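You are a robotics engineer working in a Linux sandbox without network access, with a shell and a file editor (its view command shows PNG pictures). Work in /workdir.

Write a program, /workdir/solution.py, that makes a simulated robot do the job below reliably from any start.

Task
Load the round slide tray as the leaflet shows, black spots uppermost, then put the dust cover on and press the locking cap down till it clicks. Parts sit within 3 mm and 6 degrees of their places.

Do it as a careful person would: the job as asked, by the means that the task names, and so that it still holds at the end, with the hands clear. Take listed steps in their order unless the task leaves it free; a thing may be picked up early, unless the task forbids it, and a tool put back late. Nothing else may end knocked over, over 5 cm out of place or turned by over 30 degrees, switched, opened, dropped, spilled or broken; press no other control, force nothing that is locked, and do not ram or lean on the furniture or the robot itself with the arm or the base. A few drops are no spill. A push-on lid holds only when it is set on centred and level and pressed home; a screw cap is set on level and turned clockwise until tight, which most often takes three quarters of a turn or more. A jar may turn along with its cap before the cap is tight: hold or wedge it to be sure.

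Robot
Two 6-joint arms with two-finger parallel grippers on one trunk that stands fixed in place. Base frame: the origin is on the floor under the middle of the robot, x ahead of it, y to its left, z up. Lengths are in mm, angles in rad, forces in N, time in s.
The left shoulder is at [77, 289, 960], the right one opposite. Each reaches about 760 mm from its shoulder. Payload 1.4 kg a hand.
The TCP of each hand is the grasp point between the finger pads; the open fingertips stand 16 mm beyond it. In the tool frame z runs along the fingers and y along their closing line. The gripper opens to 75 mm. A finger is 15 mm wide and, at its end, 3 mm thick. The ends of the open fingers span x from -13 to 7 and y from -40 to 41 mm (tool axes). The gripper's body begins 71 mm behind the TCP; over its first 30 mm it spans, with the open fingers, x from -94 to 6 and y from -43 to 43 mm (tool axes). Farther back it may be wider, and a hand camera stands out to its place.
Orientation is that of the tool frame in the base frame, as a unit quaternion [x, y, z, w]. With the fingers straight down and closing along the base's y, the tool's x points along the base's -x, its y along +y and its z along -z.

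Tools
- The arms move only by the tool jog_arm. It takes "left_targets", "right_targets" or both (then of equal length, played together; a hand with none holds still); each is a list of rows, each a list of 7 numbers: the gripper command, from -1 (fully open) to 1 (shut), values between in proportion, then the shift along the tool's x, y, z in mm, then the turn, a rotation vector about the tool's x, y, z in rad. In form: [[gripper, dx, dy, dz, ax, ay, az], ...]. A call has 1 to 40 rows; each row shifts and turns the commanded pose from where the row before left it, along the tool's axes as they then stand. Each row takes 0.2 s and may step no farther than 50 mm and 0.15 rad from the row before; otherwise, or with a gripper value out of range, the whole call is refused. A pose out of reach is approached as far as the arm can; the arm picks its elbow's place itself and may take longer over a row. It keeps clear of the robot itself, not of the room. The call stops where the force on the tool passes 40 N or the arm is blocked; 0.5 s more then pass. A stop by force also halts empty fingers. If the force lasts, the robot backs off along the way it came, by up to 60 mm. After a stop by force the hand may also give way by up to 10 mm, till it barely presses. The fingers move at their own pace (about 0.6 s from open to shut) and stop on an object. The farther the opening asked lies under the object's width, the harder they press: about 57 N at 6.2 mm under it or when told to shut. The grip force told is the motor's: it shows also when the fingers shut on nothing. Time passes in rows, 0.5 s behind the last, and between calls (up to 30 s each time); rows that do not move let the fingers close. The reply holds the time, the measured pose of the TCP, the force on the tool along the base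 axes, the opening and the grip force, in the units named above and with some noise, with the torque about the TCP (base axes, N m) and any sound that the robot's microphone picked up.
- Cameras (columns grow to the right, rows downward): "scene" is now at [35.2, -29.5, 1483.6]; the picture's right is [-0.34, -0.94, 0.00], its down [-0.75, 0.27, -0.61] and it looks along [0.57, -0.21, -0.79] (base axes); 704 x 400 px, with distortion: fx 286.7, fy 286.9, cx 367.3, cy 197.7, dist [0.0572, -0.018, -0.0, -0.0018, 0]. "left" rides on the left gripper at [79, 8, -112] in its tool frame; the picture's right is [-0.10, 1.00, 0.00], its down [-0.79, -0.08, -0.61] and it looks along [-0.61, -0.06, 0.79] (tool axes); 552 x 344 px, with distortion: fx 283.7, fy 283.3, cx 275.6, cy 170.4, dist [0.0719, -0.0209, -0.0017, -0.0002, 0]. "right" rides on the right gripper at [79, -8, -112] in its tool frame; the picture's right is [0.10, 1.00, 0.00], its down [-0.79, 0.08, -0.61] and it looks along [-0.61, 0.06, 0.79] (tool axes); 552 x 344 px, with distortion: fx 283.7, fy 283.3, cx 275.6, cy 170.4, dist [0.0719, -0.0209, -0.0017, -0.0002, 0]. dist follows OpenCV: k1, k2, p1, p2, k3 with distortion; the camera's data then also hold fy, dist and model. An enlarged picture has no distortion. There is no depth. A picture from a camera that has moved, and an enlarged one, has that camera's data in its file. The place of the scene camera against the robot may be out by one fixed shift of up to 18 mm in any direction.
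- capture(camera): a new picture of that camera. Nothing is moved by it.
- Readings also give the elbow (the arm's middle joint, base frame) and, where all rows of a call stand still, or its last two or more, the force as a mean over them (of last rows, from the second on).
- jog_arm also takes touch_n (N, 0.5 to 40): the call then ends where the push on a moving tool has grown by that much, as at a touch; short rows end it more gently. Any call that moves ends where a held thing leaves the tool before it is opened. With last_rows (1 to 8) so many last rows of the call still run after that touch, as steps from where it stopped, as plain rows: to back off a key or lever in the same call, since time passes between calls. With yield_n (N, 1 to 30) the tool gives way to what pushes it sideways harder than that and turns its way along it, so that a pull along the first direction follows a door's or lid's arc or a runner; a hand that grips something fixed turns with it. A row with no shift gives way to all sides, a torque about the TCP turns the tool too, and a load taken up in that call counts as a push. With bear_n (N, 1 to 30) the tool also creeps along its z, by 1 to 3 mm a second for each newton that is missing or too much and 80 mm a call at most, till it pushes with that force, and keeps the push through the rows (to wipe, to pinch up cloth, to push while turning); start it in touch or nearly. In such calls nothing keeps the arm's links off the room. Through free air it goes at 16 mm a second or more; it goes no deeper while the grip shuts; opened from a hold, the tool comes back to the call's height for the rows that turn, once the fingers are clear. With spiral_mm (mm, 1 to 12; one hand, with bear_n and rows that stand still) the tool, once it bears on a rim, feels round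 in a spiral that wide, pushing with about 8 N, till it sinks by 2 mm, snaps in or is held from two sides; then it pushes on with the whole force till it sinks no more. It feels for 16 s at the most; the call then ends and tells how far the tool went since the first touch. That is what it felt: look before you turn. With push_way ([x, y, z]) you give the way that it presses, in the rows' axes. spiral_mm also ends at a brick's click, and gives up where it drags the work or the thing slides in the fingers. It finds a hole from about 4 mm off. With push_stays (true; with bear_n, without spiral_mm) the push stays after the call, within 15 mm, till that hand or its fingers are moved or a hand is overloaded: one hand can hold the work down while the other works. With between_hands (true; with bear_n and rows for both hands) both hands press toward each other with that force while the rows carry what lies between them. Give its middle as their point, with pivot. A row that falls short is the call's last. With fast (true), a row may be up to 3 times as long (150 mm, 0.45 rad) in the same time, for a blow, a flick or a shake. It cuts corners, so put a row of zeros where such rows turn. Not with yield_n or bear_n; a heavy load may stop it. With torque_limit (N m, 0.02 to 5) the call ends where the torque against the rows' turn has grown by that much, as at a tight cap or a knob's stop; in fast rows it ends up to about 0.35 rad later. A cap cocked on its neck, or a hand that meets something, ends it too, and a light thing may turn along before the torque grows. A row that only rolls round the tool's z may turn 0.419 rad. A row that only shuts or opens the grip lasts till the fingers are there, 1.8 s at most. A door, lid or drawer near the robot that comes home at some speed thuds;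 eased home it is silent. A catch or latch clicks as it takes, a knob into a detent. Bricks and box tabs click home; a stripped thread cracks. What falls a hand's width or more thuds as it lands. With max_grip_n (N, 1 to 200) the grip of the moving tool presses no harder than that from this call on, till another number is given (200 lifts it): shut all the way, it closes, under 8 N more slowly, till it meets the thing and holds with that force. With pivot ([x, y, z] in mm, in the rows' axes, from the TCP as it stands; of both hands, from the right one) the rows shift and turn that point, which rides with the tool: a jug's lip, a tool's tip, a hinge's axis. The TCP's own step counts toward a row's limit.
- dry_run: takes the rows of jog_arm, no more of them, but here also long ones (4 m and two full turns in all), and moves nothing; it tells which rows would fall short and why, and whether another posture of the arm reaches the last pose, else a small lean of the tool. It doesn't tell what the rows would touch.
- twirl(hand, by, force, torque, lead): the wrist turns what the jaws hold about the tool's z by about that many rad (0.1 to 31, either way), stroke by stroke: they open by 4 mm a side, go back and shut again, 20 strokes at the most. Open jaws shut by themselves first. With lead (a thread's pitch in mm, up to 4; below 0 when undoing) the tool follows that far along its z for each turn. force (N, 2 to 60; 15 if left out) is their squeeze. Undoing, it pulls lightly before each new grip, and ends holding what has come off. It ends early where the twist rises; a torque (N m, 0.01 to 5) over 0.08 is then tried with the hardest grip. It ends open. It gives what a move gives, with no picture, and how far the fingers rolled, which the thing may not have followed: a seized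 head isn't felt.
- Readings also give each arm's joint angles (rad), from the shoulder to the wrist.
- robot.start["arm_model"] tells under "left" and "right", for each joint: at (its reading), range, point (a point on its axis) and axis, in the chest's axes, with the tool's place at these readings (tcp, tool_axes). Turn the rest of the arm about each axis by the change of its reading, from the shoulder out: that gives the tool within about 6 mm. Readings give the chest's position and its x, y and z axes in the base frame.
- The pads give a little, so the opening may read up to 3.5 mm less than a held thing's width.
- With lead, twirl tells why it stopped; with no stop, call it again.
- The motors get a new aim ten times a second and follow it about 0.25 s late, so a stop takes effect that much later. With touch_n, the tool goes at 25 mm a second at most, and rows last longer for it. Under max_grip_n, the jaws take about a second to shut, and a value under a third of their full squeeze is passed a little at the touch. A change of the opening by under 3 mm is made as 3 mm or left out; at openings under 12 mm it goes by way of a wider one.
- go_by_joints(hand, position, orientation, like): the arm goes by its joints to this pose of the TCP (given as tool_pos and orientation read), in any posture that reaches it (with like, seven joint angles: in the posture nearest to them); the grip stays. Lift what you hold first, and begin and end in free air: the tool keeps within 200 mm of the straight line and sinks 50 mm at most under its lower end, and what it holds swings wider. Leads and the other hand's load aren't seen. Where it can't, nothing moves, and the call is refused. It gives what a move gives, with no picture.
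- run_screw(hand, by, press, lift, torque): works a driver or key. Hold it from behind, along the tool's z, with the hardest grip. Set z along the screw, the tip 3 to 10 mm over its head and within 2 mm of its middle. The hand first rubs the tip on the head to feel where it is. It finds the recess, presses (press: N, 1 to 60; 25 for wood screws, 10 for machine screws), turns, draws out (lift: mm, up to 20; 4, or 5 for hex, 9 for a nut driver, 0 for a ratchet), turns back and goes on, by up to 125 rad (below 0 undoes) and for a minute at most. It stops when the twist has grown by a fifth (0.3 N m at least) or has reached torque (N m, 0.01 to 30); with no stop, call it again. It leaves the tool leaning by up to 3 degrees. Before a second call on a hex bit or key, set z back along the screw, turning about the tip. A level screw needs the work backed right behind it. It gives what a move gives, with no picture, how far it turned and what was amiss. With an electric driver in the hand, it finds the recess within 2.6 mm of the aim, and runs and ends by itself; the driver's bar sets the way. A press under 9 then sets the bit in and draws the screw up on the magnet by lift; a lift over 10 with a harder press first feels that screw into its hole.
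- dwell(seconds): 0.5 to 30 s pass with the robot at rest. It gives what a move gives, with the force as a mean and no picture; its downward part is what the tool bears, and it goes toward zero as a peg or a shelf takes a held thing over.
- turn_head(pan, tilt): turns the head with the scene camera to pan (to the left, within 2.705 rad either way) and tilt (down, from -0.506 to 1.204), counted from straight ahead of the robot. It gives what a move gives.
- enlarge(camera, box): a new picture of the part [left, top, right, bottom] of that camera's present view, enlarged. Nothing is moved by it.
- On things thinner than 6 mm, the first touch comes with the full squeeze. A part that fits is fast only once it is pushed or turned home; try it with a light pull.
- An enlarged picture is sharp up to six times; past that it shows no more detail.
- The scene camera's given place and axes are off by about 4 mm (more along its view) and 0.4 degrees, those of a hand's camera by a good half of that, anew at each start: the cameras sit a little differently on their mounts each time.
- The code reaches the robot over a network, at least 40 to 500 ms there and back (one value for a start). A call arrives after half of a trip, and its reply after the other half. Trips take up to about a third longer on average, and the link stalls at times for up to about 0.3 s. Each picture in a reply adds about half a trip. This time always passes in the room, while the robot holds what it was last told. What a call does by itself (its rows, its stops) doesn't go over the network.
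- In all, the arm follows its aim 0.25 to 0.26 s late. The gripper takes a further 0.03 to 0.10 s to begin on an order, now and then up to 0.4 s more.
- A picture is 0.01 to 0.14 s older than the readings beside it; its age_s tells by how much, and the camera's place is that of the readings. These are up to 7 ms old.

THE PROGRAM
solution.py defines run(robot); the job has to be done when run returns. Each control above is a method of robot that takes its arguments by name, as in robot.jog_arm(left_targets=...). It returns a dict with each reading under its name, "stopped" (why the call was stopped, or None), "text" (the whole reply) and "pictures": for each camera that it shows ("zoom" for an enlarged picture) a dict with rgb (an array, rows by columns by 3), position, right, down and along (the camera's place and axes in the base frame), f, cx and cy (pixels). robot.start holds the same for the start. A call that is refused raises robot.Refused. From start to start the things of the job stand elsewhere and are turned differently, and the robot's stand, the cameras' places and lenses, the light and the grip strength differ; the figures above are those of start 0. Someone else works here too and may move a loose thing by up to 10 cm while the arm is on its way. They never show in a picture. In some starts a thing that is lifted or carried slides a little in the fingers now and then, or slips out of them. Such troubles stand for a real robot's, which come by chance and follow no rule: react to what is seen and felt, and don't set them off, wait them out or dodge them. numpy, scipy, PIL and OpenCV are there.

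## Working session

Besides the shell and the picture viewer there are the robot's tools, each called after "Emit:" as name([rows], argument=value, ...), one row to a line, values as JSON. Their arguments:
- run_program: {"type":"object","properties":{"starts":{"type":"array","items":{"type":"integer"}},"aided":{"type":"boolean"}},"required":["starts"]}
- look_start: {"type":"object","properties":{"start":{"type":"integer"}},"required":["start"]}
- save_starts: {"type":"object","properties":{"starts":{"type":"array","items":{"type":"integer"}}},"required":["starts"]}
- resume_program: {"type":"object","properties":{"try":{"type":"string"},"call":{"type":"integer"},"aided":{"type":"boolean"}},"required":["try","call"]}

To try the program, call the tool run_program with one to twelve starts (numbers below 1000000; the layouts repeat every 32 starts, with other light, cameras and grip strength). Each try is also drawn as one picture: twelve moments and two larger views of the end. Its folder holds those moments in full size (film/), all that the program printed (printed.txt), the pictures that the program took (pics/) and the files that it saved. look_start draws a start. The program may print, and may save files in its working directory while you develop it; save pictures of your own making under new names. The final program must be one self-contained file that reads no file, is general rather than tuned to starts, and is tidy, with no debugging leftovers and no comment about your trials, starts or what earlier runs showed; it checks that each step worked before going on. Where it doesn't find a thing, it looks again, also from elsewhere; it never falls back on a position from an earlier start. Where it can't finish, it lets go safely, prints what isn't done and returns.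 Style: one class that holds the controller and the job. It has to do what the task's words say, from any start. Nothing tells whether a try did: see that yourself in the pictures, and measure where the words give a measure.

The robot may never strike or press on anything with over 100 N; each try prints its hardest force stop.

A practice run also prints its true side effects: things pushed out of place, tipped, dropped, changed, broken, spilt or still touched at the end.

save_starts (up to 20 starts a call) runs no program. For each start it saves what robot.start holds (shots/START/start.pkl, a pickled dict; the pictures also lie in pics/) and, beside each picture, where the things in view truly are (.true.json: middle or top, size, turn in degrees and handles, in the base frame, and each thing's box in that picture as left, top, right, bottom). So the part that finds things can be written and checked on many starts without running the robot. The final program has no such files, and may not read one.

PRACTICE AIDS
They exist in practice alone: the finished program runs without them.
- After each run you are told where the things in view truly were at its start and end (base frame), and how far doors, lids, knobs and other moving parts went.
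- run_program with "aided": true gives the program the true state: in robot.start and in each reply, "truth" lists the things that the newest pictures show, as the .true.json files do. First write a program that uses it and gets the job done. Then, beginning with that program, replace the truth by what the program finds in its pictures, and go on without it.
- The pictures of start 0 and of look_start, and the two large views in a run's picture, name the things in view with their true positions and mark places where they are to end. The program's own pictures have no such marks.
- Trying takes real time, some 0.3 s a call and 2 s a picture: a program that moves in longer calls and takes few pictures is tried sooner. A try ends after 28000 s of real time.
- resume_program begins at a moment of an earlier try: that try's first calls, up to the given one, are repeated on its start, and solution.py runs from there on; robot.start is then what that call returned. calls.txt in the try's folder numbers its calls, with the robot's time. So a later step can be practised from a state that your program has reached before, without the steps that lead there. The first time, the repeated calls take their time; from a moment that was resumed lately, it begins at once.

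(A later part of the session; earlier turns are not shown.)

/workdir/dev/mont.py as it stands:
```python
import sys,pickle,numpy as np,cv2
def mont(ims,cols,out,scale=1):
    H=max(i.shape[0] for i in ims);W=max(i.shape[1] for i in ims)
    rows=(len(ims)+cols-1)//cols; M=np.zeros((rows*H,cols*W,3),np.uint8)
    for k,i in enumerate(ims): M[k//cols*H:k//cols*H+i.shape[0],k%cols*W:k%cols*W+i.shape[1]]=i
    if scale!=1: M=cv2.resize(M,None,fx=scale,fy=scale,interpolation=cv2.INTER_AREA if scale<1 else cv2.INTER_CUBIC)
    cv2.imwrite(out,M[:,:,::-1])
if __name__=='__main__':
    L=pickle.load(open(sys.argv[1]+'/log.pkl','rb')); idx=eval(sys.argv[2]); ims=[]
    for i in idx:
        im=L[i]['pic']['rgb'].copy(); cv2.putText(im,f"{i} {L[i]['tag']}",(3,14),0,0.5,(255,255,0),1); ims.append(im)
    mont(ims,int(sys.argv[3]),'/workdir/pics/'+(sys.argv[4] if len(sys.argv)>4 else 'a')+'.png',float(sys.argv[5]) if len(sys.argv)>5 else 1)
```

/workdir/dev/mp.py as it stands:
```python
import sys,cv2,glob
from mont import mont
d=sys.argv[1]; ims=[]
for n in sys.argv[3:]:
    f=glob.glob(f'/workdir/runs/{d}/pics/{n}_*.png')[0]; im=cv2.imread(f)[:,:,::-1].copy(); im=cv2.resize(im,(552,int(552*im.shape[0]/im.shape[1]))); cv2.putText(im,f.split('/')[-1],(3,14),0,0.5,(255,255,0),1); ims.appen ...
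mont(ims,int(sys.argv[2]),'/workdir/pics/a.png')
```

View /workdir/runs/088_start957701/film.png

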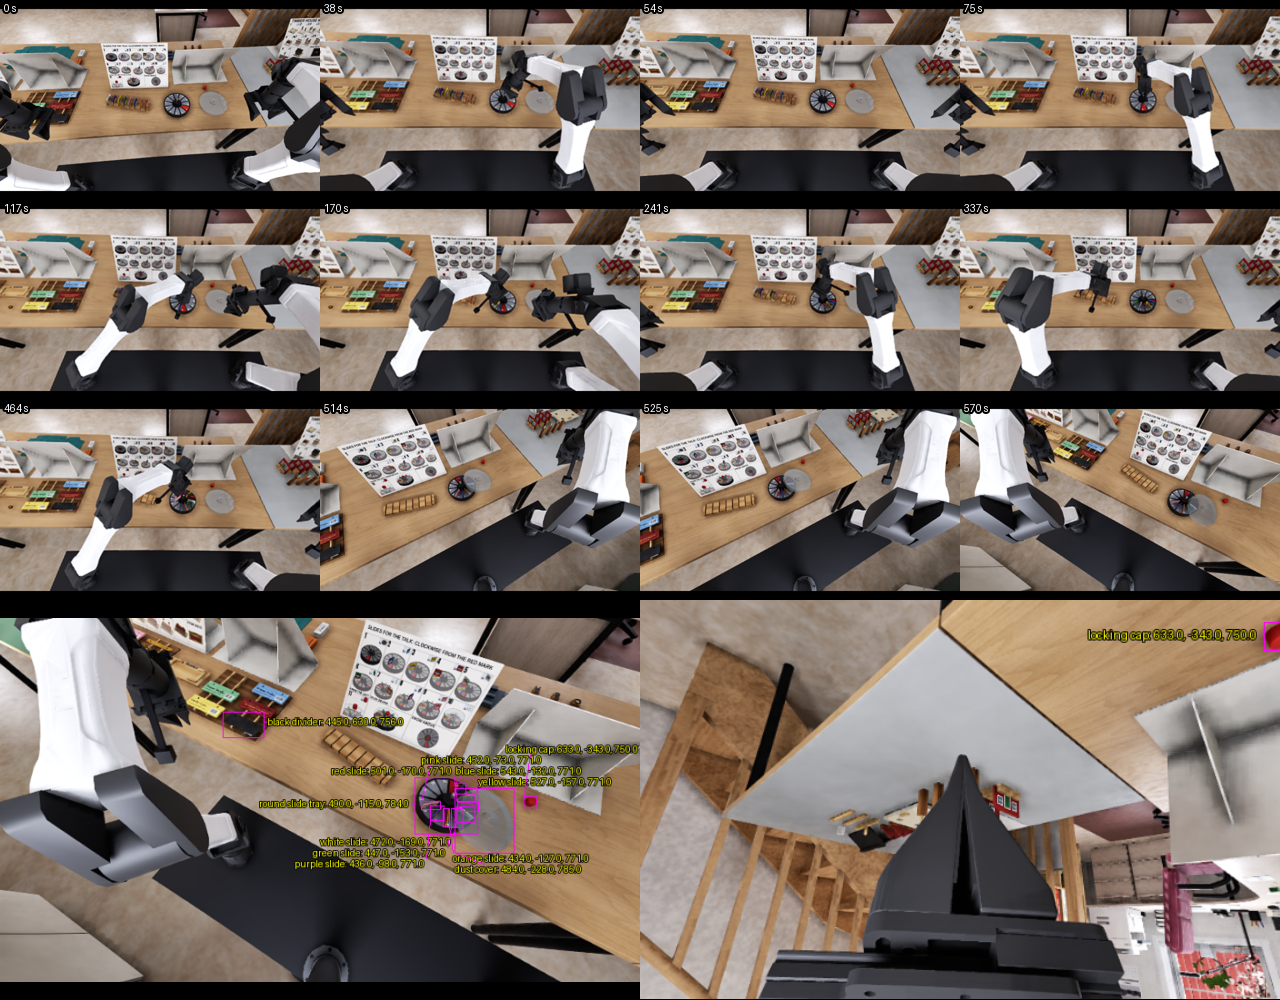

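```bash
cd /workdir; ls runs/088_start957701/pics | grep png | tail -80 | head -22 | tr '\n' ' '; sed -n '305,335p' runs/088_start957701/calls.txt | cut -c1-60 | tr '\n' ';'; echo; cat dev/p2_models.py
```

```text
320_zoom.png 321_left.png 328_left.png 331_left.png 332_zoom.png 336_left.png 341_left.png 345_left.png 349_zoom.png 350_left.png 356_left.png 359_left.png 360_zoom.png 365_right.png 367_right.png 377_scene.png 378_zoom.png 379_zoom.png 380_zoom.png 381_zoom.png 382_zoom.png 384_scene.png 305 464.3 s capture;306 465.9 s jog_arm;307 467.1 s jog_arm;308 471.9 s jog_arm;309 472.0 s enlarge;310 472.4 s capture;311 473.6 s jog_arm;312 474.6 s jog_arm;313 475.6 s jog_arm;314 477.3 s jog_arm;315 478.5 s jog_arm;316 478.6 s capture;317 479.6 s jog_arm;318 481.6 s jog_arm;319 481.7 s capture;320 482.0 s enlarge;321 487.9 s jog_arm;322 488.9 s jog_arm;323 492.7 s jog_arm;324 492.8 s capture;325 494.4 s jog_arm;326 494.5 s capture;327 495.9 s jog_arm;328 497.1 s jog_arm;329 498.1 s jog_arm;330 499.1 s jog_arm;331 499.8 s jog_arm;332 502.0 s jog_arm;333 504.7 s jog_arm;334 508.9 s jog_arm;335 509.9 s turn_head;


# ---------------------------------------------------------------- slides, rack, cover and cap

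def slide_edges(eye, colour):
    """The outline of a slide, which is thin along its y, less what lies close behind its film."""
    half, axes, parts = SLIDE_HALF, np.eye(3), []
    for along in range(3):
        first, second = (along + 1) % 3, (along + 2) % 3
        line = np.outer([-0.6, 0, 0.6] if along == 1 else np.arange(-22.5, 23, 3), axes[along])
        for one, other in ((1, 1), (1, -1), (-1, 1), (-1, -1)):
            shown = one * eye[first] > half[first], other * eye[second] > half[second]
            if shown[0] != shown[1]:
                corner = one * half[first] * axes[first] + other * half[second] * axes[second]
                inward = -other * axes[second] if shown[0] else -one * axes[first]
                parts.append(edge_set(line + corner, axes[along], inward, colour))
    edges = np.vstack(parts)
    return edges[~behind_box(edges[:, :3], eye, FILM_HALF)]


def moved(pose, edges):
    return np.c_[apply(pose, edges[:, :3]), edges[:, 3:6] @ pose[:3, :3].T, edges[:, 6:9] @ pose[:3, :3].T, edges[:, 9]]


def berth(index):
    """Where a slide stands in the rack's frame, whose y runs along the row."""
    return frame([0, (index - 3.5) * RACK_PITCH, RACK_FLOOR + SLIDE / 2])


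def rack_edges(eye, racked, slides=True):
    """The rack's slots and, if wanted, the slides in it; racked gives the tint for each slot that has one."""
    near = math.copysign(RACK_HALF, eye[0])
    parts = []
    for index in range(8):
        for side in (1, -1):
            y = berth(index)[1, 3] + side * RACK_GAP / 2
            tops = [-30.0, 30.0] if index in racked else np.arange(-30, 31, 7.5)
            parts.append(edge_set([(x, y, RACK_TOP) for x in tops], X, side * Y))
            if abs(eye[0]) > RACK_HALF + 0.25 * eye[2]:
                parts.append(edge_set([(near, y, z) for z in (10, 14, 18)], Z, side * Y))
    for index, tint in racked.items() if slides else ():
        edges = moved(berth(index), slide_edges(eye - berth(index)[:3, 3], tint))
        parts.append(edges[edges[:, 2] > RACK_TOP + 2][::2])
    edges = np.vstack(parts)
    for index in racked:
        own = np.abs(edges[:, 1] - berth(index)[1, 3]) < SLIDE_THICK / 2 + 0.1
        edges = edges[own | ~behind_slide(edges[:, :3], eye, berth(index), 1.0)]
    return edges


def drum_edges(eye, radius, bottom, top, count, tint):
    """The outline of an upright drum of this tint."""
    heights = np.linspace(bottom, top, 6)[1:-1]
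    far, near = (top, bottom) if eye[2] > top else (bottom, top)
    return np.vstack([ring_edges(eye, radius, far, (-1, -0.15), count, -1, tint),
                      ring_edges(eye, radius, near, (0.15, 1), count, -1, tint),
                      post_sides(eye, radius, heights, -1, tint)])


def cover_edges(eye):
    return drum_edges(eye, COVER_R, 0, COVER_TOP, 96, "clear")


def cap_edges(eye):
    return drum_edges(eye, CAP_R, 0.4, CAP_TOP - 0.6, 48, "red")


def corners(thing):
    """The corners of a box round a thing, in its frame."""
    x, y, low, high = {"tray": (TRAY_R, TRAY_R, 0, HUB_TOP), "rack": (RACK_HALF, 142, 0, RACK_FLOOR + SLIDE),
                       "cover": (COVER_R, COVER_R, 0, COVER_TOP), "cap": (CAP_R, CAP_R, 0, CAP_TOP)
                       }.get(thing, (SLIDE / 2, SLIDE_THICK / 2, -SLIDE / 2, SLIDE / 2))
    return np.array([(a, b, c) for a in (-x, x) for b in (-y, y) for c in (low, high)])


def distance_to(thing, points):
    """How far these points of its frame are from the box or the drums round a thing."""
    sizes = [(TRAY_R, 0, RIM_TOP), (HUB_R, 0, HUB_TOP), (PIN_R, 0, PIN_TOP)] if thing == "tray" else corners(thing)[-1:]
    if thing in ("tray", "cover", "cap"):
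        points = np.c_[np.linalg.norm(points[:, :2], axis=1), 0 * points[:, 1], points[:, 2]]
    return np.linalg.norm(np.maximum(np.abs(points)[:, None] - sizes, 0), axis=2).min(1)


# ---------------------------------------------------------------- searching the table

def ring(radius, height, count=16):
    return radial(np.arange(count) * math.tau / count) * radius + Z * height


def pattern(thing, racked=()):
    """What a thing on the table looks like from afar: (layer, points, weight), and the turns to try."""
    if thing == "tray":
        return [("bright", ring(84, RIM_TOP), -1.5), ("bright", ring(22, TRAY_TOP, 8), -0.7),
                ("wood", ring(60, TRAY_TOP), -1), ("wood", ring(120, 0), 1), ("bright", ring(60, TRAY_TOP), 0.7)], [0]
    if thing == "covered tray":
        return [("wood", np.vstack([ring(70, 45), ring(35, 45, 8)]), -1.5), ("wood", ring(130, 30), 1),
                ("bright", ring(84, 10), -1), ("clear", ring(60, 60), 1)], [0]
    if thing == "cover":
        return [("clear", np.vstack([ring(45, COVER_TOP, 8), ring(80, COVER_TOP)]), 1), ("wood", ring(112, 0), 1),
                ("wood", ring(80, COVER_TOP), -0.5), ("clear", ring(112, 0), -1)], [0]
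    if thing == "cap":
        return [("red", ring(6, CAP_TOP - 4, 6), 1.5), ("wood", ring(32, 0, 12), 1), ("red", ring(32, 0, 12), -1)], [0]
    around = [(x, y, 0) for x in (-62, 62) for y in np.linspace(-140, 140, 6)]
    around += [(x, y, 0) for x in (-20, 20) for y in (-158, 158)]
    slots = [(x, (i - 3.5) * RACK_PITCH, RACK_TOP) for i in range(8) for x in (-28, 0, 28)]
    blocks = [(x, (i - 3) * RACK_PITCH, RACK_TOP) for i in range(7) for x in (-28, 28)]
    parts = [("wood", around, 3), ("bright", slots, -2), ("bright", blocks, 1), ("wood", blocks, 1)]
    parts += [(tint, apply(berth(i), [(x, 0, 22) for x in (-18, 0, 18)]), 0.2) for i, tint in racked.items()]
    return parts, np.arange(-90, 90 if "any" in racked.values() else 270, 3) * DEG


def search(view, parts, yaws, centre, half, count, cell=3.0):
    """The poses, best first, at which a pattern matches within a square on the table."""
    edge = int(160 / cell)
    steps = (np.arange(2 * (int(half / cell) + edge) + 1) - int(half / cell) - edge) * cell
    grid = np.stack(np.meshgrid(centre[0] + steps, centre[1] + steps, [centre[2]], indexing="ij"), -1)[:, :, 0]
    size, maps = len(steps) - 2 * edge, {}
    for name, points, _ in parts:
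        for height in {round(point[2]) for point in points}:
            if (name, height) not in maps:
                image = np.minimum(layer(view, name), 1.0)
                maps[name, height] = cv2.GaussianBlur(sample(image, project(view, grid + Z * height)), (0, 0), 0.7)
    best, best_yaw = np.full((size, size), -9, np.float32), np.zeros((size, size))
    for yaw in yaws:
        score = np.zeros((size, size), np.float32)
        for name, points, weight in parts:
            for point in apply(upright(0 * Z, yaw), points):
                row, column = np.rint(point[:2] / cell).astype(int) + edge
                score += weight / len(points) * maps[name, round(point[2])][row:row + size, column:column + size]
        best_yaw[score > best] = yaw
        best = np.maximum(best, score)
    grid = grid[edge:-edge, edge:-edge]
    tops = (best >= cv2.dilate(best, np.ones((13, 13)))) & (sample(np.ones_like(view.clear), project(view, grid)) > 0)
    return [upright(grid[tops][i], best_yaw[tops][i]) for i in np.argsort(-best[tops])[:count]]


def tinted(view, tint, points):
    """How much of a tint the picture shows at those of these points that are in sight."""
    seen = in_sight(view, points)
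    return sample(layer(view, tint), project(view, points))[seen].mean() if seen.any() else 0.0


def slide_shows(view, pose, colour):
    """How much of its colour a slide with this pose shows along its top, which may lean to either side."""
    top = np.outer(np.linspace(-20, 20, 9), X) + (SLIDE / 2 - 0.7) * Z
    return max(tinted(view, colour, apply(pose, top + lean * Y)) for lean in (0, 2, -2, 4, -4))


def tray_steps(view, pose, loaded):
    """By how many slots this pose of the tray must be turned to suit the red mark and the slides; 0 if seen flat."""
    if unit(view.pose[:3, 3] - apply(pose, Z * TRAY_TOP))[2] < 0.5:
        return 0
    mark = np.vstack([radial(np.array([0.3, 0.5, 0.7]) * PITCH) * r for r in (48, 56, 64)]) + Z * TRAY_TOP
    scores = []
    for steps in range(12):
        trial = pose @ upright(0 * Z, steps * PITCH)
        eye, points = apply(inverse(trial), view.pose[:3, 3]), mark
        for slot in loaded:
            points = points[~behind_slide(points, eye, seat(slot))]
        scores.append(tinted(view, "red", apply(trial, points)) * len(points) / 4.5 + 0.7 * (steps == 0)
                      + sum(slide_shows(view, trial @ seat(slot), ORDER[slot]) for slot in loaded))
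    return int(np.argmax(scores))
```

```bash
cd /workdir; sed -n '44,$p' dev/p1_geom.py
```

```text
# ---------------------------------------------------------------- geometry

def turn(vector):
    return cv2.Rodrigues(np.asarray(vector, float))[0]


def turn_of(rotation):
    return Rotation.from_matrix(rotation).as_rotvec()


def frame(place=(0, 0, 0), rotation=np.eye(3)):
    pose = np.eye(4)
    pose[:3, :3], pose[:3, 3] = rotation, place
    return pose


def nudge(step):
    """The pose of a small shift and turn, given as six numbers."""
    return frame(step[:3], turn(step[3:6]))


def step_of(pose):
    return np.r_[pose[:3, 3], turn_of(pose[:3, :3])]


def inverse(pose):
    return frame(-pose[:3, :3].T @ pose[:3, 3], pose[:3, :3].T)


def apply(pose, points):
    return np.asarray(points, float) @ pose[:3, :3].T + pose[:3, 3]


def upright(place, yaw=0.0):
    return frame(place, turn(Z * yaw))


def raised(pose, height):
    return frame(Z * height) @ pose


def backed(pose, length):
    """A tool's pose, drawn back along its fingers."""
    return pose @ frame(-Z * length)


def heading(vector):
    return math.atan2(vector[1], vector[0])


def wrap(angle):
    return (angle + math.pi) % math.tau - math.pi


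def unit(vector):
    return vector / np.linalg.norm(vector, axis=-1, keepdims=True)


def radial(angles):
    return np.stack([np.cos(angles), np.sin(angles), np.zeros_like(angles)], -1)


def pointing(azimuth, tilt):
    """Fingers down, then leant by tilt so that they point towards azimuth."""
    return turn(Z * azimuth) @ turn(-Y * tilt) @ np.diag([-1.0, 1.0, -1.0])


def square(rotation):
    u, _, v = np.linalg.svd(rotation)
    return u @ v


# ---------------------------------------------------------------- cameras

def make_view(picture):
    axes = square(np.c_[picture["right"], picture["down"], picture["along"]])
    return SimpleNamespace(
        rgb=picture["rgb"], pose=frame(picture["position"], axes),
        f=np.array([picture["f"], picture.get("fy", picture["f"])]),
        c=np.array([picture["cx"], picture["cy"]]),
        dist=np.array(picture.get("dist", np.zeros(5)), float),
        smooth=cv2.GaussianBlur(picture["rgb"].astype(np.float32), (0, 0), 0.7),
        clear=np.ones(picture["rgb"].shape[:2], np.uint8), layers={})


def hue(rgb):
    """A colour's shares of red, green and blue; the darkest count as grey."""
    rgb = np.asarray(rgb, np.float32) + 5
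    return rgb / rgb.sum(-1, keepdims=True)


def white_balance(colours):
    """The gains that give the warmer half of these colours the tint of the table's wood."""
    if len(colours) < 20:
        return 1.0
    hues = hue(colours)
    warmth = hues[:, 0] - hues[:, 2]
    return np.clip(hue(TINTS["wood"]) / np.median(hues[warmth >= np.median(warmth)], axis=0), 0.6, 1.5)


def layer(view, name):
    """A picture's brightness (1 if well lit), or its likeness (0 to 1) to a tint or to any but wood."""
    if name not in view.layers:
        value = view.smooth.max(2)
        if name == "bright":
            image = value / np.percentile(value, 70)
        elif name == "any":
            image = 1 - layer(view, "wood")
        else:
            tint = hue(TINTS[name])
            span = max(0.11, np.linalg.norm(tint - hue(TINTS["wood"])))
            lit = np.clip((value - 50) / (150 if name == "white" else 30), 0, 1) if span < 0.13 else 1
            image = np.exp(-np.square(hue(view.smooth) - tint).sum(2) / (0.7 * span) ** 2) * lit
        view.layers[name] = image.astype(np.float32)
    return view.layers[name]


def project(view, points):
    local = (np.asarray(points, float) - view.pose[:3, 3]) @ view.pose[:3, :3]
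    depth = np.maximum(local[..., 2], 1.0)
    x, y = local[..., 0] / depth, local[..., 1] / depth
    k1, k2, p1, p2, k3 = view.dist
    r = np.minimum(x * x + y * y, 2.4)
    gain = 1 + r * (k1 + r * (k2 + r * k3))
    return np.stack([x * gain + 2 * p1 * x * y + p2 * (r + 2 * x * x),
                     y * gain + p1 * (r + 2 * y * y) + 2 * p2 * x * y], -1) * view.f + view.c


def sample(image, pixels, method=cv2.INTER_LINEAR):
    """The picture's values at these pixels; 0 outside of it."""
    pixels = np.asarray(pixels, np.float32)
    if not pixels.size:
        return np.zeros(pixels.shape[:-1] + image.shape[2:], image.dtype)
    rows = pixels.reshape(len(pixels), -1, 2)
    return cv2.remap(image, rows, None, method).reshape(pixels.shape[:-1] + image.shape[2:])


def in_sight(view, points):
    return sample(view.clear, project(view, points), cv2.INTER_NEAREST) > 0


def hand_pieces(width):
    """Corners of the convex pieces of a gripper that is open so wide, in its tool frame."""
    outline = ((16, -7, 3), (0, -19, 7), (-40, -55, 18), (-66, -97, 25))
    pieces = [np.array([(x, side * (width / 2 + y), z) for z, back, thick in outline[i:i + 2]
                        for x in (6, back) for y in (0, thick)])
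              for side in (1, -1) for i in range(3)]
    reach = max(52, width / 2 + 25)
    pieces.append(np.array([(x, y, z) for x in (-97, 10) for y in (-reach, reach) for z in (-62, -95)]))
    return pieces


def blank(view, points, margin):
    """Mark the outline round these points as hidden."""
    hull = cv2.convexHull(np.clip(project(view, points), -4000, 4000).astype(np.int32))
    cv2.fillConvexPoly(view.clear, hull, 0)
    if margin:
        cv2.polylines(view.clear, [hull], True, 0, 2 * margin)


# ---------------------------------------------------------------- fitting edges

def edge_set(points, along, rising, tint="bright"):
    """Points on edges, each with the edge's direction and the side on which its layer rises."""
    points = np.asarray(points, float).reshape(-1, 3)
    spread = [np.broadcast_to(v, points.shape) for v in (along, rising)]
    return np.c_[points, spread[0], spread[1], np.full(len(points), LAYERS.index(tint))]


def edge_normals(view, pose, edges):
    """Where the edge points lie in the picture, and which way their layers rise there."""
    points = apply(pose, edges[:, :3])
    pixels = project(view, points)
    along = unit(project(view, points + 0.5 * edges[:, 3:6] @ pose[:3, :3].T) - pixels + 1e-9)
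    normal = np.c_[-along[:, 1], along[:, 0]]
    rising = project(view, points + 0.5 * edges[:, 6:9] @ pose[:3, :3].T) - pixels
    return pixels, normal * np.where((rising * normal).sum(1) < 0, -1, 1)[:, None]


def seek_edges(view, pose, edges, reach):
    """Search across each edge for the sharpest step at which its layer rises; white in shade may also fall."""
    pixels, normal = edge_normals(view, pose, edges)
    offsets = np.arange(-reach - 1, reach + 1.01, 0.5)
    path = pixels[:, None] + offsets[:, None] * normal[:, None]
    rise, gate = np.zeros((2, len(edges), len(offsets) - 2))
    for index in np.unique(edges[:, 9]).astype(int):
        chosen, image = edges[:, 9] == index, layer(view, LAYERS[index])
        if index == 0:
            profile = sample(image, path[chosen])
            rise[chosen], gate[chosen] = profile[:, 2:] - profile[:, :-2], 1
        else:
            profile, inner, step = sample(view.smooth, path[chosen]) / 220, path[chosen, 1:-1], normal[chosen, None]
            rise[chosen] = np.linalg.norm(profile[:, 2:] - profile[:, :-2], axis=2)
            gain = sample(image, inner + 1.6 * step) - sample(image, inner - 2.2 * step)
            gate[chosen] = np.clip(2.5 * gain, 0.35 * (LAYERS[index] == "white"), 1)
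    clear = sample(view.clear, path, cv2.INTER_NEAREST) > 0
    rise[~(clear[:, 2:] & clear[:, :-2])] = -1
    peaks = (rise[:, 1:-1] >= np.maximum(rise[:, :-2], rise[:, 2:])) & (np.minimum(rise[:, :-2], rise[:, 2:]) > 0)
    merit = peaks * rise[:, 1:-1] * gate[:, 1:-1]
    rows, best = np.arange(len(edges)), (merit * (1 - 0.35 * (offsets[2:-2] / reach) ** 2)).argmax(1)
    low, top, high = (rise[rows, best + i] for i in range(3))
    offset = offsets[best + 2] + 0.25 * (low - high) / np.minimum(low - 2 * top + high, -1e-9)
    seen = clear[:, len(offsets) // 2]
    found = seen & (merit[rows, best] > np.where(edges[:, 9] == 0, 0.02, 0.012))
    return pixels + np.where(found, offset, 0)[:, None] * normal, normal, found, seen


def fit_edges(view, pose, model, reaches, expected, weight):
    """Move a pose until the model's edges lie on the picture's.

    model(eye) gives the edges seen from a point of the thing's frame; weight (6 x 6) holds the
    pose to the expected one. Blur may move all edges alike, which is fitted too. The result
    tells how many edge points agree, what share that is of those in sight, and how firmly they
    fix each of the six directions.
    """
    nudges = [nudge(row) for row in np.diag(PROBE)]
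    for reach in reaches:
        edges = model(apply(inverse(pose), view.pose[:3, 3]))
        targets, normal, found, seen = seek_edges(view, pose, edges, reach)
        if found.sum() < 8:
            return SimpleNamespace(pose=pose, agree=0, share=0.0, seen=seen.sum())
        points, targets, normal = edges[found, :3], targets[found], normal[found]

        def misses(trial):
            return ((project(view, apply(trial, points)) - targets) * normal).sum(1)

        scale, blur = max(0.7, reach / 3.5), 0.0
        for soft in (2 * scale, 1.4 * scale, scale, scale):
            miss = misses(pose)
            slope = np.stack([misses(pose @ small) - miss for small in nudges], 1) / PROBE
            trust = 1 / (soft * (1 + ((miss - blur) / soft) ** 2)) ** 2
            common = trust / (trust.sum() + 0.4 ** -2)
            blur = common @ miss
            firmness = slope.T @ (trust[:, None] * (slope - common @ slope))
            pull = slope.T @ (trust * (miss - blur)) + weight @ step_of(inverse(expected) @ pose)
            pose = pose @ nudge(-np.linalg.solve(firmness + weight, pull))
    agree = int((np.abs(misses(pose) - np.clip(blur, -0.5, 0.5)) < 0.9).sum())
    return SimpleNamespace(pose=pose, agree=agree, share=agree / seen.sum(), seen=seen.sum(), firmness=firmness)


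def likely_shifts(view, pose, model, spread, count):
    """Poses within this spread (6 x 6) that move the whole outline onto the picture's edges."""
    edges = model(apply(inverse(pose), view.pose[:3, 3]))
    edges = edges[::max(1, len(edges) // 160)]
    pixels, normal = edge_normals(view, pose, edges)
    middle = edges[:, :3].mean(0)
    slope = np.stack([project(view, apply(pose @ nudge(row), middle)) - project(view, apply(pose, middle))
                      for row in np.diag(PROBE)], 1) / PROBE
    scatter = slope @ spread @ slope.T
    reach = int(min(90, 3.2 * math.sqrt(scatter.diagonal().max()))) // 2 * 2 + 2
    steps = np.arange(-reach, reach + 1, 2)
    shifts = np.stack(np.meshgrid(steps, steps, indexing="ij"), -1)
    places = np.rint(pixels).astype(int) + shifts[:, :, None]
    column = np.clip(places[..., 0], 0, view.clear.shape[1] - 1)
    row = np.clip(places[..., 1], 0, view.clear.shape[0] - 1)
    clear = cv2.erode(view.clear, np.ones((5, 5)), borderValue=0)
    score = np.zeros(shifts.shape[:2], np.float32)
    for index in np.unique(edges[:, 9]).astype(int):
        chosen = edges[:, 9] == index
        down, right = (g * clear for g in np.gradient(cv2.GaussianBlur(layer(view, LAYERS[index]), (0, 0), 1.6)))
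        at = row[..., chosen], column[..., chosen]
        score += np.tanh(20 * (right[at] * normal[chosen, 0] + down[at] * normal[chosen, 1])).sum(-1)
    tops = score >= cv2.dilate(score, np.ones((5, 5)))
    best = shifts[tops][np.argsort(-score[tops])[:count]]
    return [pose @ nudge(spread @ slope.T @ np.linalg.solve(scatter, shift)) for shift in best]


def match(view, expected, model, spread, good=0.75):
    """The best fit of a model within this spread (6 x 6) of its expected pose."""
    weight = np.linalg.inv(spread)
    fits = [fit_edges(view, expected, model, (6, 4, 3, 2), expected, weight)]
    if fits[0].share < good:
        fits += [fit_edges(view, start, model, (9, 7, 5, 4, 3, 2, 2), expected, weight)
                 for start in likely_shifts(view, expected, model, spread, 5)]
    return max(fits, key=lambda fit: fit.agree * fit.share)


def behind_post(points, eye, radius, top):
    """Whether an upright post on the frame's origin hides these points."""
    way = eye - points
    last = np.clip((top - points[:, 2]) / np.maximum(way[:, 2], 1e-6), 0, 1)
    nearest = np.clip(-(points[:, :2] * way[:, :2]).sum(1) / (way[:, :2] ** 2).sum(1), 0, last)
    gap = np.linalg.norm(points[:, :2] + nearest[:, None] * way[:, :2], axis=1)
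    return (gap < radius) & (points[:, 2] < top)


def behind_box(points, eye, half):
    """Whether a box of these half sizes about the frame's origin hides these points."""
    way = eye - points + 1e-9
    first, second = (-half - points) / way, (half - points) / way
    enter, leave = np.minimum(first, second).max(1), np.maximum(first, second).min(1)
    return (enter < leave) & (leave > 0) & (enter < 1)


def behind_slide(points, eye, slide, margin=2.0):
    back = inverse(slide)
    return behind_box(apply(back, points), apply(back, eye), SLIDE_HALF + margin)


def post_sides(eye, radius, heights, outward=1, tint="bright"):
    """The two upright outlines of a post on the frame's origin."""
    spread = math.acos(min(1.0, radius / math.hypot(eye[0], eye[1])))
    sides = radial(heading(eye) + np.array([spread, -spread]))
    return np.vstack([edge_set(side * radius + np.outer(heights, Z), Z, outward * side, tint) for side in sides])


def ring_edges(eye, radius, height, facing, count=72, outward=1, tint="bright"):
    """The part of a level ring whose outside faces the eye by a cosine within this range."""
    out = radial((np.arange(count) + 0.5) * math.tau / count)
    cosine = (unit((eye - out * radius) * [1, 1, 0]) * out).sum(1)
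    out = out[(cosine >= facing[0]) & (cosine <= facing[1])]
    return edge_set(out * radius + Z * height, np.cross(Z, out), outward * out, tint)


# ---------------------------------------------------------------- the tray

def seat(slot):
    """Where a slide stands in the tray's frame; slot 0 is the first, and x points to the hub."""
    return upright(radial(np.array(-slot * PITCH)) * SLOT_R + Z * (SLOT_FLOOR + SLIDE / 2), math.pi - slot * PITCH)


def tray_edges(eye, loaded=()):
    """The edges of the tray's rim, slots and hub; none if it is seen almost level."""
    if eye[2] < RIM_TOP + 26:
        return np.zeros((0, 10))
    parts = [ring_edges(eye, TRAY_R, RIM_TOP, (-1, -0.1)), ring_edges(eye, TRAY_R, 0, (0.4, 1), 48)]
    for slot in range(12):
        out = radial(np.array(-slot * PITCH))
        across = np.cross(Z, out)
        slant = eye @ across / max(eye[2] - TRAY_TOP, 1.0)
        line = np.outer(np.arange(36.0, 78, 4), out)
        for side in (1, -1) if slot not in loaded else ():
            if side * slant > 0.59:
                parts.append(edge_set(line + side * 3.4 * across + Z * TRAY_TOP, out, side * across))
            elif side * slant > -1.1:
                parts.append(edge_set(line + side * SLOT_HALF * across + Z * (TRAY_TOP - 2.3), out, side * across))
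        if eye @ out > 31.2 - 0.5 * (eye[2] - TRAY_TOP):
            parts.append(edge_set(31.2 * out + np.outer([-5.5, 5.5], across) + Z * TRAY_TOP, across, out))
        out = radial(np.array((0.5 - slot) * PITCH))
        across = np.cross(Z, out)
        chord = 81.8 * out + np.outer([-10.0, -5, 0, 5, 10], across) + Z * TRAY_TOP
        lip = chord + (eye - chord) * (RIM_TOP - TRAY_TOP) / max(eye[2] - TRAY_TOP, 1.0)
        hidden = np.linalg.norm(lip[:, :2], axis=1) > RIM_R
        lip = unit(lip[hidden] * [1, 1, 0])
        parts += [edge_set(chord[~hidden], across, -out), edge_set(lip * RIM_R + Z * RIM_TOP, np.cross(Z, lip), -lip)]
    edges = np.vstack(parts)
    edges = edges[~behind_post(edges[:, :3], eye, HUB_R + 2, HUB_TOP + 2)]
    edges = np.vstack([edges, ring_edges(eye, HUB_R, HUB_TOP, (-1, -0.3), 36), post_sides(eye, HUB_R, [44, 48, 52])])
    hidden = behind_post(edges[:, :3], eye, PIN_R + 2, PIN_TOP + 2)
    for slot in loaded:
        hidden |= behind_slide(edges[:, :3], eye, seat(slot))
    return edges[~hidden]
```

```bash
cd /workdir; cat dev/p3_arm.py; cat dev/full.py; cat dev/sm.sh; cat dev/show.py
```

```text
# ---------------------------------------------------------------- the arms

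JOINTS = [0, 1, 3, 4, 5, 6]
# How stiffly each joint follows its command, in N mm per rad.
STIFFNESS = np.array([80, 80, 80, 10, 10, 10]) * 1e3

# The point of the tool that takes hold.
PINCH = np.array([0.0, 0.0, 11.0])
# Balls (x, y, z, radius) that enclose a hand with its camera and wrist, in the tool frame.
HAND_BALLS = np.array([(-3, 0, 0, 14), (-25, 0, -35, 32), (-44, 0, -85, 56), (-44, 0, -140, 45), (-44, 0, -190, 50),
                       (-44, 0, -240, 50), (35, 0, -120, 22), (79, 0, -112, 20)], float)
WRIST = HAND_BALLS[:, 2].argmin()
# Points all over an open gripper and its camera.
HAND_SKIN = np.unique(np.vstack(
    [(piece[:, None] + piece).reshape(-1, 3) / 2 for piece in hand_pieces(56)]
    + [HAND_BALLS[-1, :3] + 20 * unit(np.array(way)) for way in itertools.product((-1, 0, 1), repeat=3) if any(way)]
), axis=0)
# The middle and the half sizes of the plate that the arms stand on.
PLATE, PLATE_HALF = np.array([0, 0, 823.0]), np.array([162, 440, 30.0])


def make_arm(start, hand):
    model = start["arm_model"][hand]
    chest = frame(start["chest position"], square(np.array(start["chest axes"]).T))
    return SimpleNamespace(
        at=np.array(model["at"])[JOINTS], limits=np.array(model["range"])[JOINTS],
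        points=apply(chest, np.array(model["point"])[JOINTS]),
        axes=unit(np.array(model["axis"])[JOINTS]) @ chest[:3, :3].T,
        tool=chest @ frame(model["tcp"], square(np.array(model["tool_axes"]).T)))


def forward(arm, joints):
    """The tool's pose, and how it shifts and turns with each joint."""
    pose, points, axes = np.eye(4), np.zeros((6, 3)), np.zeros((6, 3))
    for i, (point, axis) in enumerate(zip(arm.points, arm.axes)):
        points[i], axes[i] = apply(pose, point), pose[:3, :3] @ axis
        rotation = turn(axis * (joints[i] - arm.at[i]))
        pose = pose @ frame(point - rotation @ point, rotation)
    pose = pose @ arm.tool
    return pose, np.vstack([np.cross(axes, pose[:3, 3] - points).T, axes.T])


def solve_joints(arm, pose, guess=None):
    """Joint angles for a pose of the tool, with the elbow up; None if it is out of reach."""
    if guess is None:
        guess = [heading(pose[:3, 3] - arm.points[0]) * arm.axes[0, 2], 0.8, 1.2, 0.7, 1.57, 0.0]
    joints, scale = np.array(guess, float), np.array([1.0] * 3 + [200.0] * 3)
    for _ in range(30):
        now, slope = forward(arm, joints)
        miss = np.r_[pose[:3, 3] - now[:3, 3], turn_of(pose[:3, :3] @ now[:3, :3].T)] * scale
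        if np.linalg.norm(miss) < 0.05:
            return joints
        slope = slope * scale[:, None]
        step = np.linalg.solve(slope.T @ slope + 20 * np.eye(6), slope.T @ miss)
        joints = joints + step * min(1, 0.5 / np.abs(step).max())
        joints[2] = max(joints[2], 0.28)
    return None


def hand_gap(pose, other, elbow):
    """The free space between a hand with this pose and another hand with its forearm."""
    balls = np.c_[apply(other, HAND_BALLS[:, :3]), HAND_BALLS[:, 3]]
    balls = np.vstack([balls, np.linspace(balls[WRIST], [*elbow, 45], 6)])
    gaps = np.linalg.norm(apply(pose, HAND_BALLS[:, :3])[:, None] - balls[:, :3], axis=2)
    return (gaps - HAND_BALLS[:, 3:] - balls[:, 3]).min()


def from_plate(points):
    """The shortest ways from the robot's plate to these points."""
    return points - np.clip(points, PLATE - PLATE_HALF, PLATE + PLATE_HALF)


def taking(point, azimuth, tilt):
    """The pose of a tool that takes hold at this point."""
    return frame(point, pointing(azimuth, tilt)) @ frame(-PINCH)


def eased(count):
    """Shares of a way, in so many steps, with a soft start and end."""
    even = np.arange(1, count + 1) / count
    return even if count < 3 else 0.35 * even + 0.65 * (1 - np.cos(math.pi * even)) / 2


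def apart(first, last, lever=250):
    """How far two poses are apart, with a turn counted by its way at the end of a lever."""
    step = step_of(inverse(first) @ last)
    return max(np.linalg.norm(step[:3]), lever * np.linalg.norm(step[3:]))


def between(first, last, share):
    step = step_of(inverse(first) @ last)
    return first @ nudge(step * share)
import sys; sys.path.insert(0,'/workdir/dev')
from wrap import *
def run(robot): dev(robot,lambda j: j.work())
# short summary of traces
for d in /workdir/runs/$(printf %03d $1)_start${2:-*}; do echo "== $d"; awk '/STOPPED|TEXT|Error|cpu|steps|MISHAP|released c|LAG|Not done|Gave up|no watcher|realigned|drag|draw in|draw out|pressing/{print} /share=/{split($5,a,"="); if(a[2]<0.55 && $2!="scene")print} /entered/{split($0,a,"["); n=split(a[4],b," "); if(b[n]+0>7)print}' $d/trace.txt | grep -v "^\[[0-9]\]\|^\[1[01]\]\|heard: snap$" | cut -c1-${3:-170}; done
import sys,pickle,glob,numpy as np,cv2
from mont import mont
def load(n):
    n,_,k=str(n).partition('_'); return pickle.load(open(glob.glob(f'/workdir/runs/{int(n):03d}_start'+(k or '*'))[0]+'/log.pkl','rb'))
def pic(e,i,sc=1,crop=None,marks=True):
    v=e['view']; im=v.rgb; o=np.zeros(2)
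    if crop: im=im[crop[1]:crop[3],crop[0]:crop[2]]; o=np.array(crop[:2])
    im=cv2.resize(im,None,fx=sc,fy=sc,interpolation=cv2.INTER_CUBIC)
    for m,c in zip(e['marks'] if marks else [],[(0,255,0),(0,255,255),(255,0,255),(255,255,0)]*9):
        for u in m: cv2.circle(im,tuple(int(x) for x in np.clip((u-o+.5)*sc-.5,-99,9999)*16),14,c,-1,cv2.LINE_AA,4)
    cv2.putText(im,f"{i}{e['tag']}",(3,im.shape[0]-6),0,0.5,(255,255,0),1); return im
if __name__=='__main__':
    a=sys.argv; L=load(a[1]); sc=float(a[4]) if len(a)>4 else 1; crop=eval(a[5]) if len(a)>5 else None
    mont([pic(L[i],i%len(L),sc,crop,len(a)<7) for i in eval(a[2])],int(a[3]),'/workdir/pics/a.png')
```

```bash
cd /workdir/dev; python3 mp.py 088_start957701 3 365 367 377 378 379 380 385 436 437 438 443 444
```

```text
(no output)
```

View /workdir/pics/a.png

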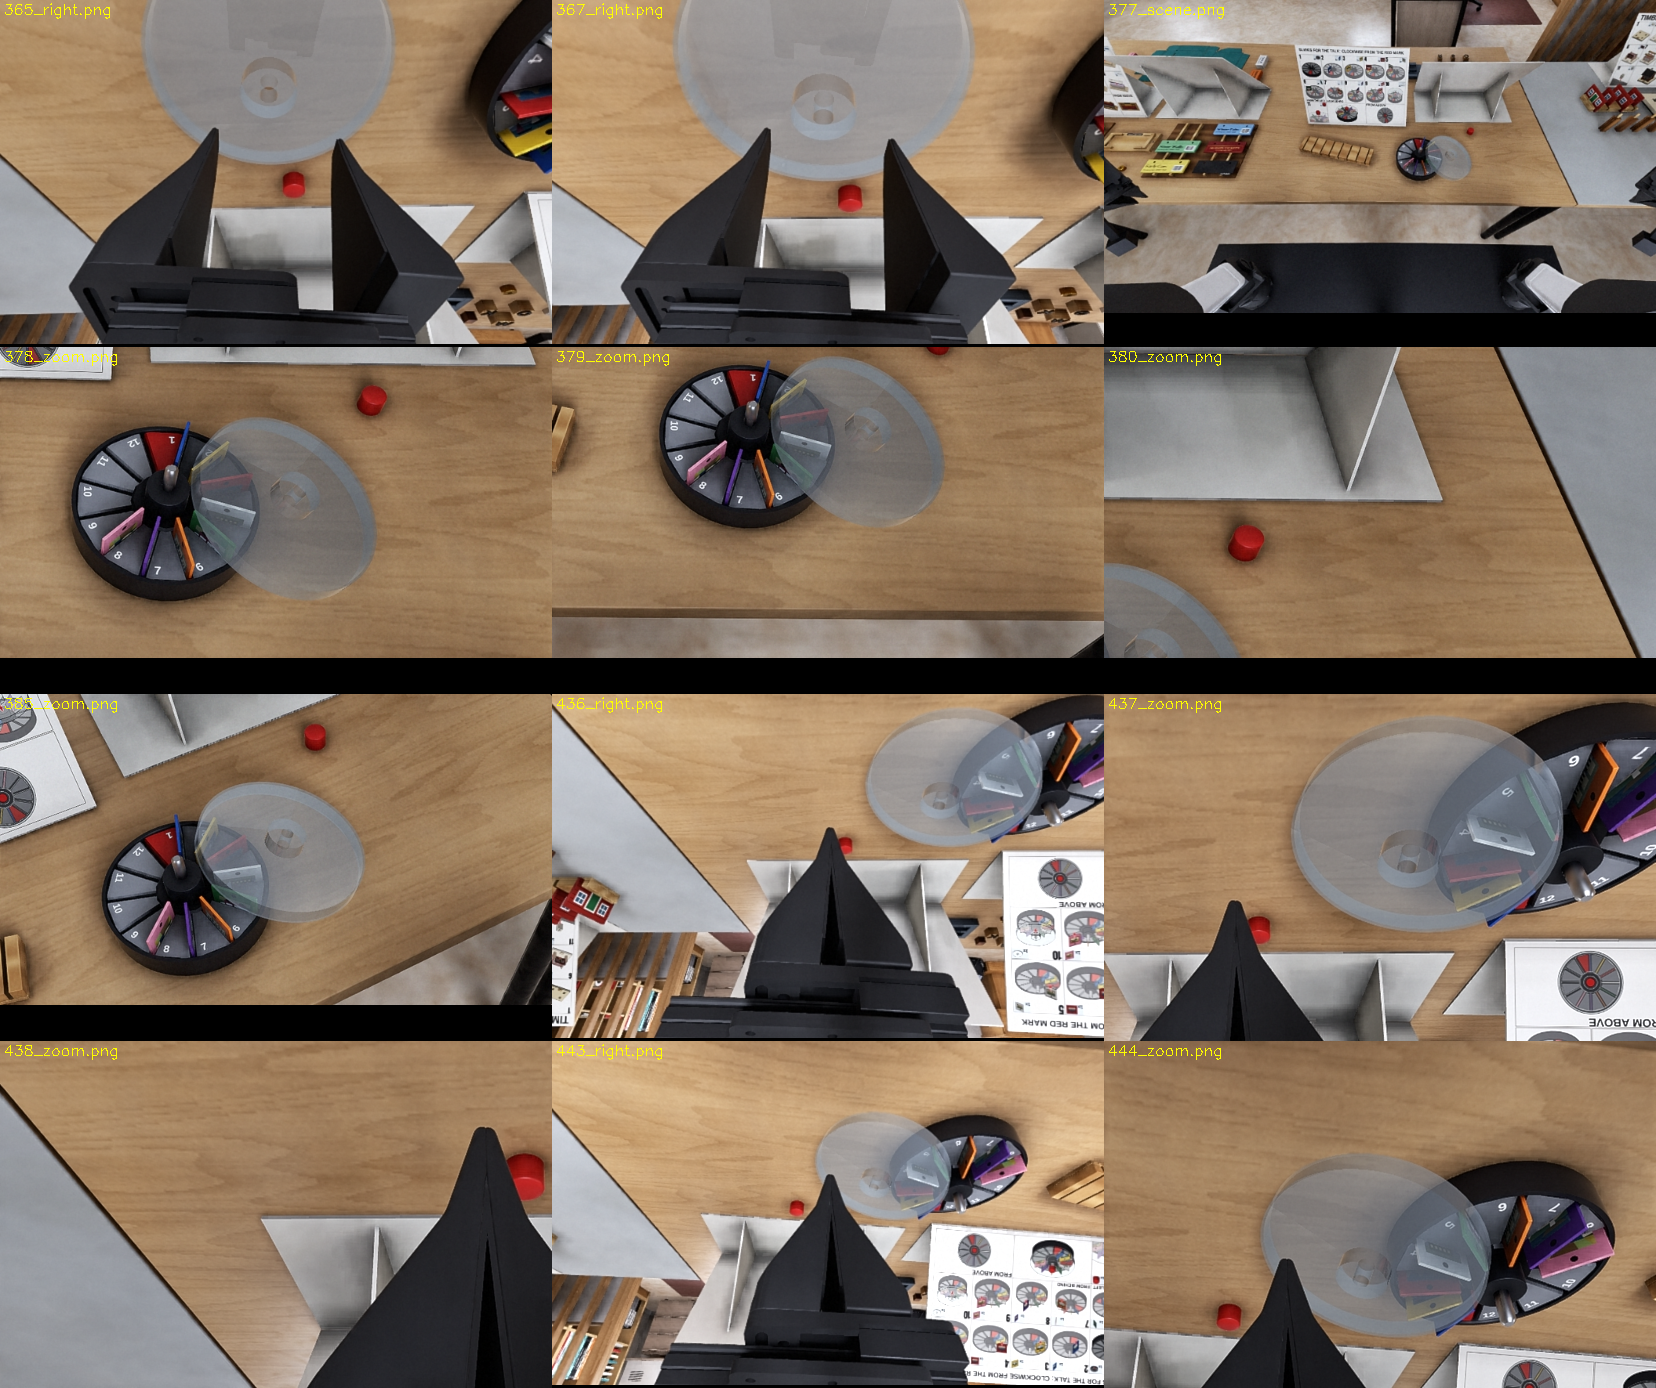

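```bash
cd /workdir/runs; grep -l "slipped" */printed.txt | while read f; do echo "$f: $(grep -h 'slipped\|Gave up\|Not done\|is loaded' $f | tr '\n' '|')"; done | tail -50; echo; grep -H "slipped" */trace.txt | grep MISHAP | cut -c1-140 | tail -60
```

```text
088_start957701/printed.txt: Mishap: the cover slipped out of the right hand.|Gave up: the cover was not found.|Not done: putting the cover on, locking the cap.|

041_start99/trace.txt:[305] t=501.1 MISHAP the pink slide slipped out of the left hand
041_start99/trace.txt:[329] t=538.8 MISHAP the cover slipped out of the right hand
041_start99/trace.txt:[361] t=582.1 MISHAP the cover slipped out of the right hand
041_start99/trace.txt:[398] t=639.9 MISHAP the cap slipped out of the right hand
052_start160/trace.txt:[380] t=604.8 MISHAP the cover slipped out of the right hand
079_start2004/trace.txt:[327] t=570.7 MISHAP the cover slipped out of the right hand
079_start2008/trace.txt:[324] t=541.2 MISHAP the cover slipped out of the right hand
080_start2020/trace.txt:[328] t=559.2 MISHAP the cover slipped out of the right hand
080_start2020/trace.txt:[349] t=588.9 MISHAP the cover slipped out of the right hand
083_start211758/trace.txt:[323] t=644.6 MISHAP the cover slipped out of the right hand
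```

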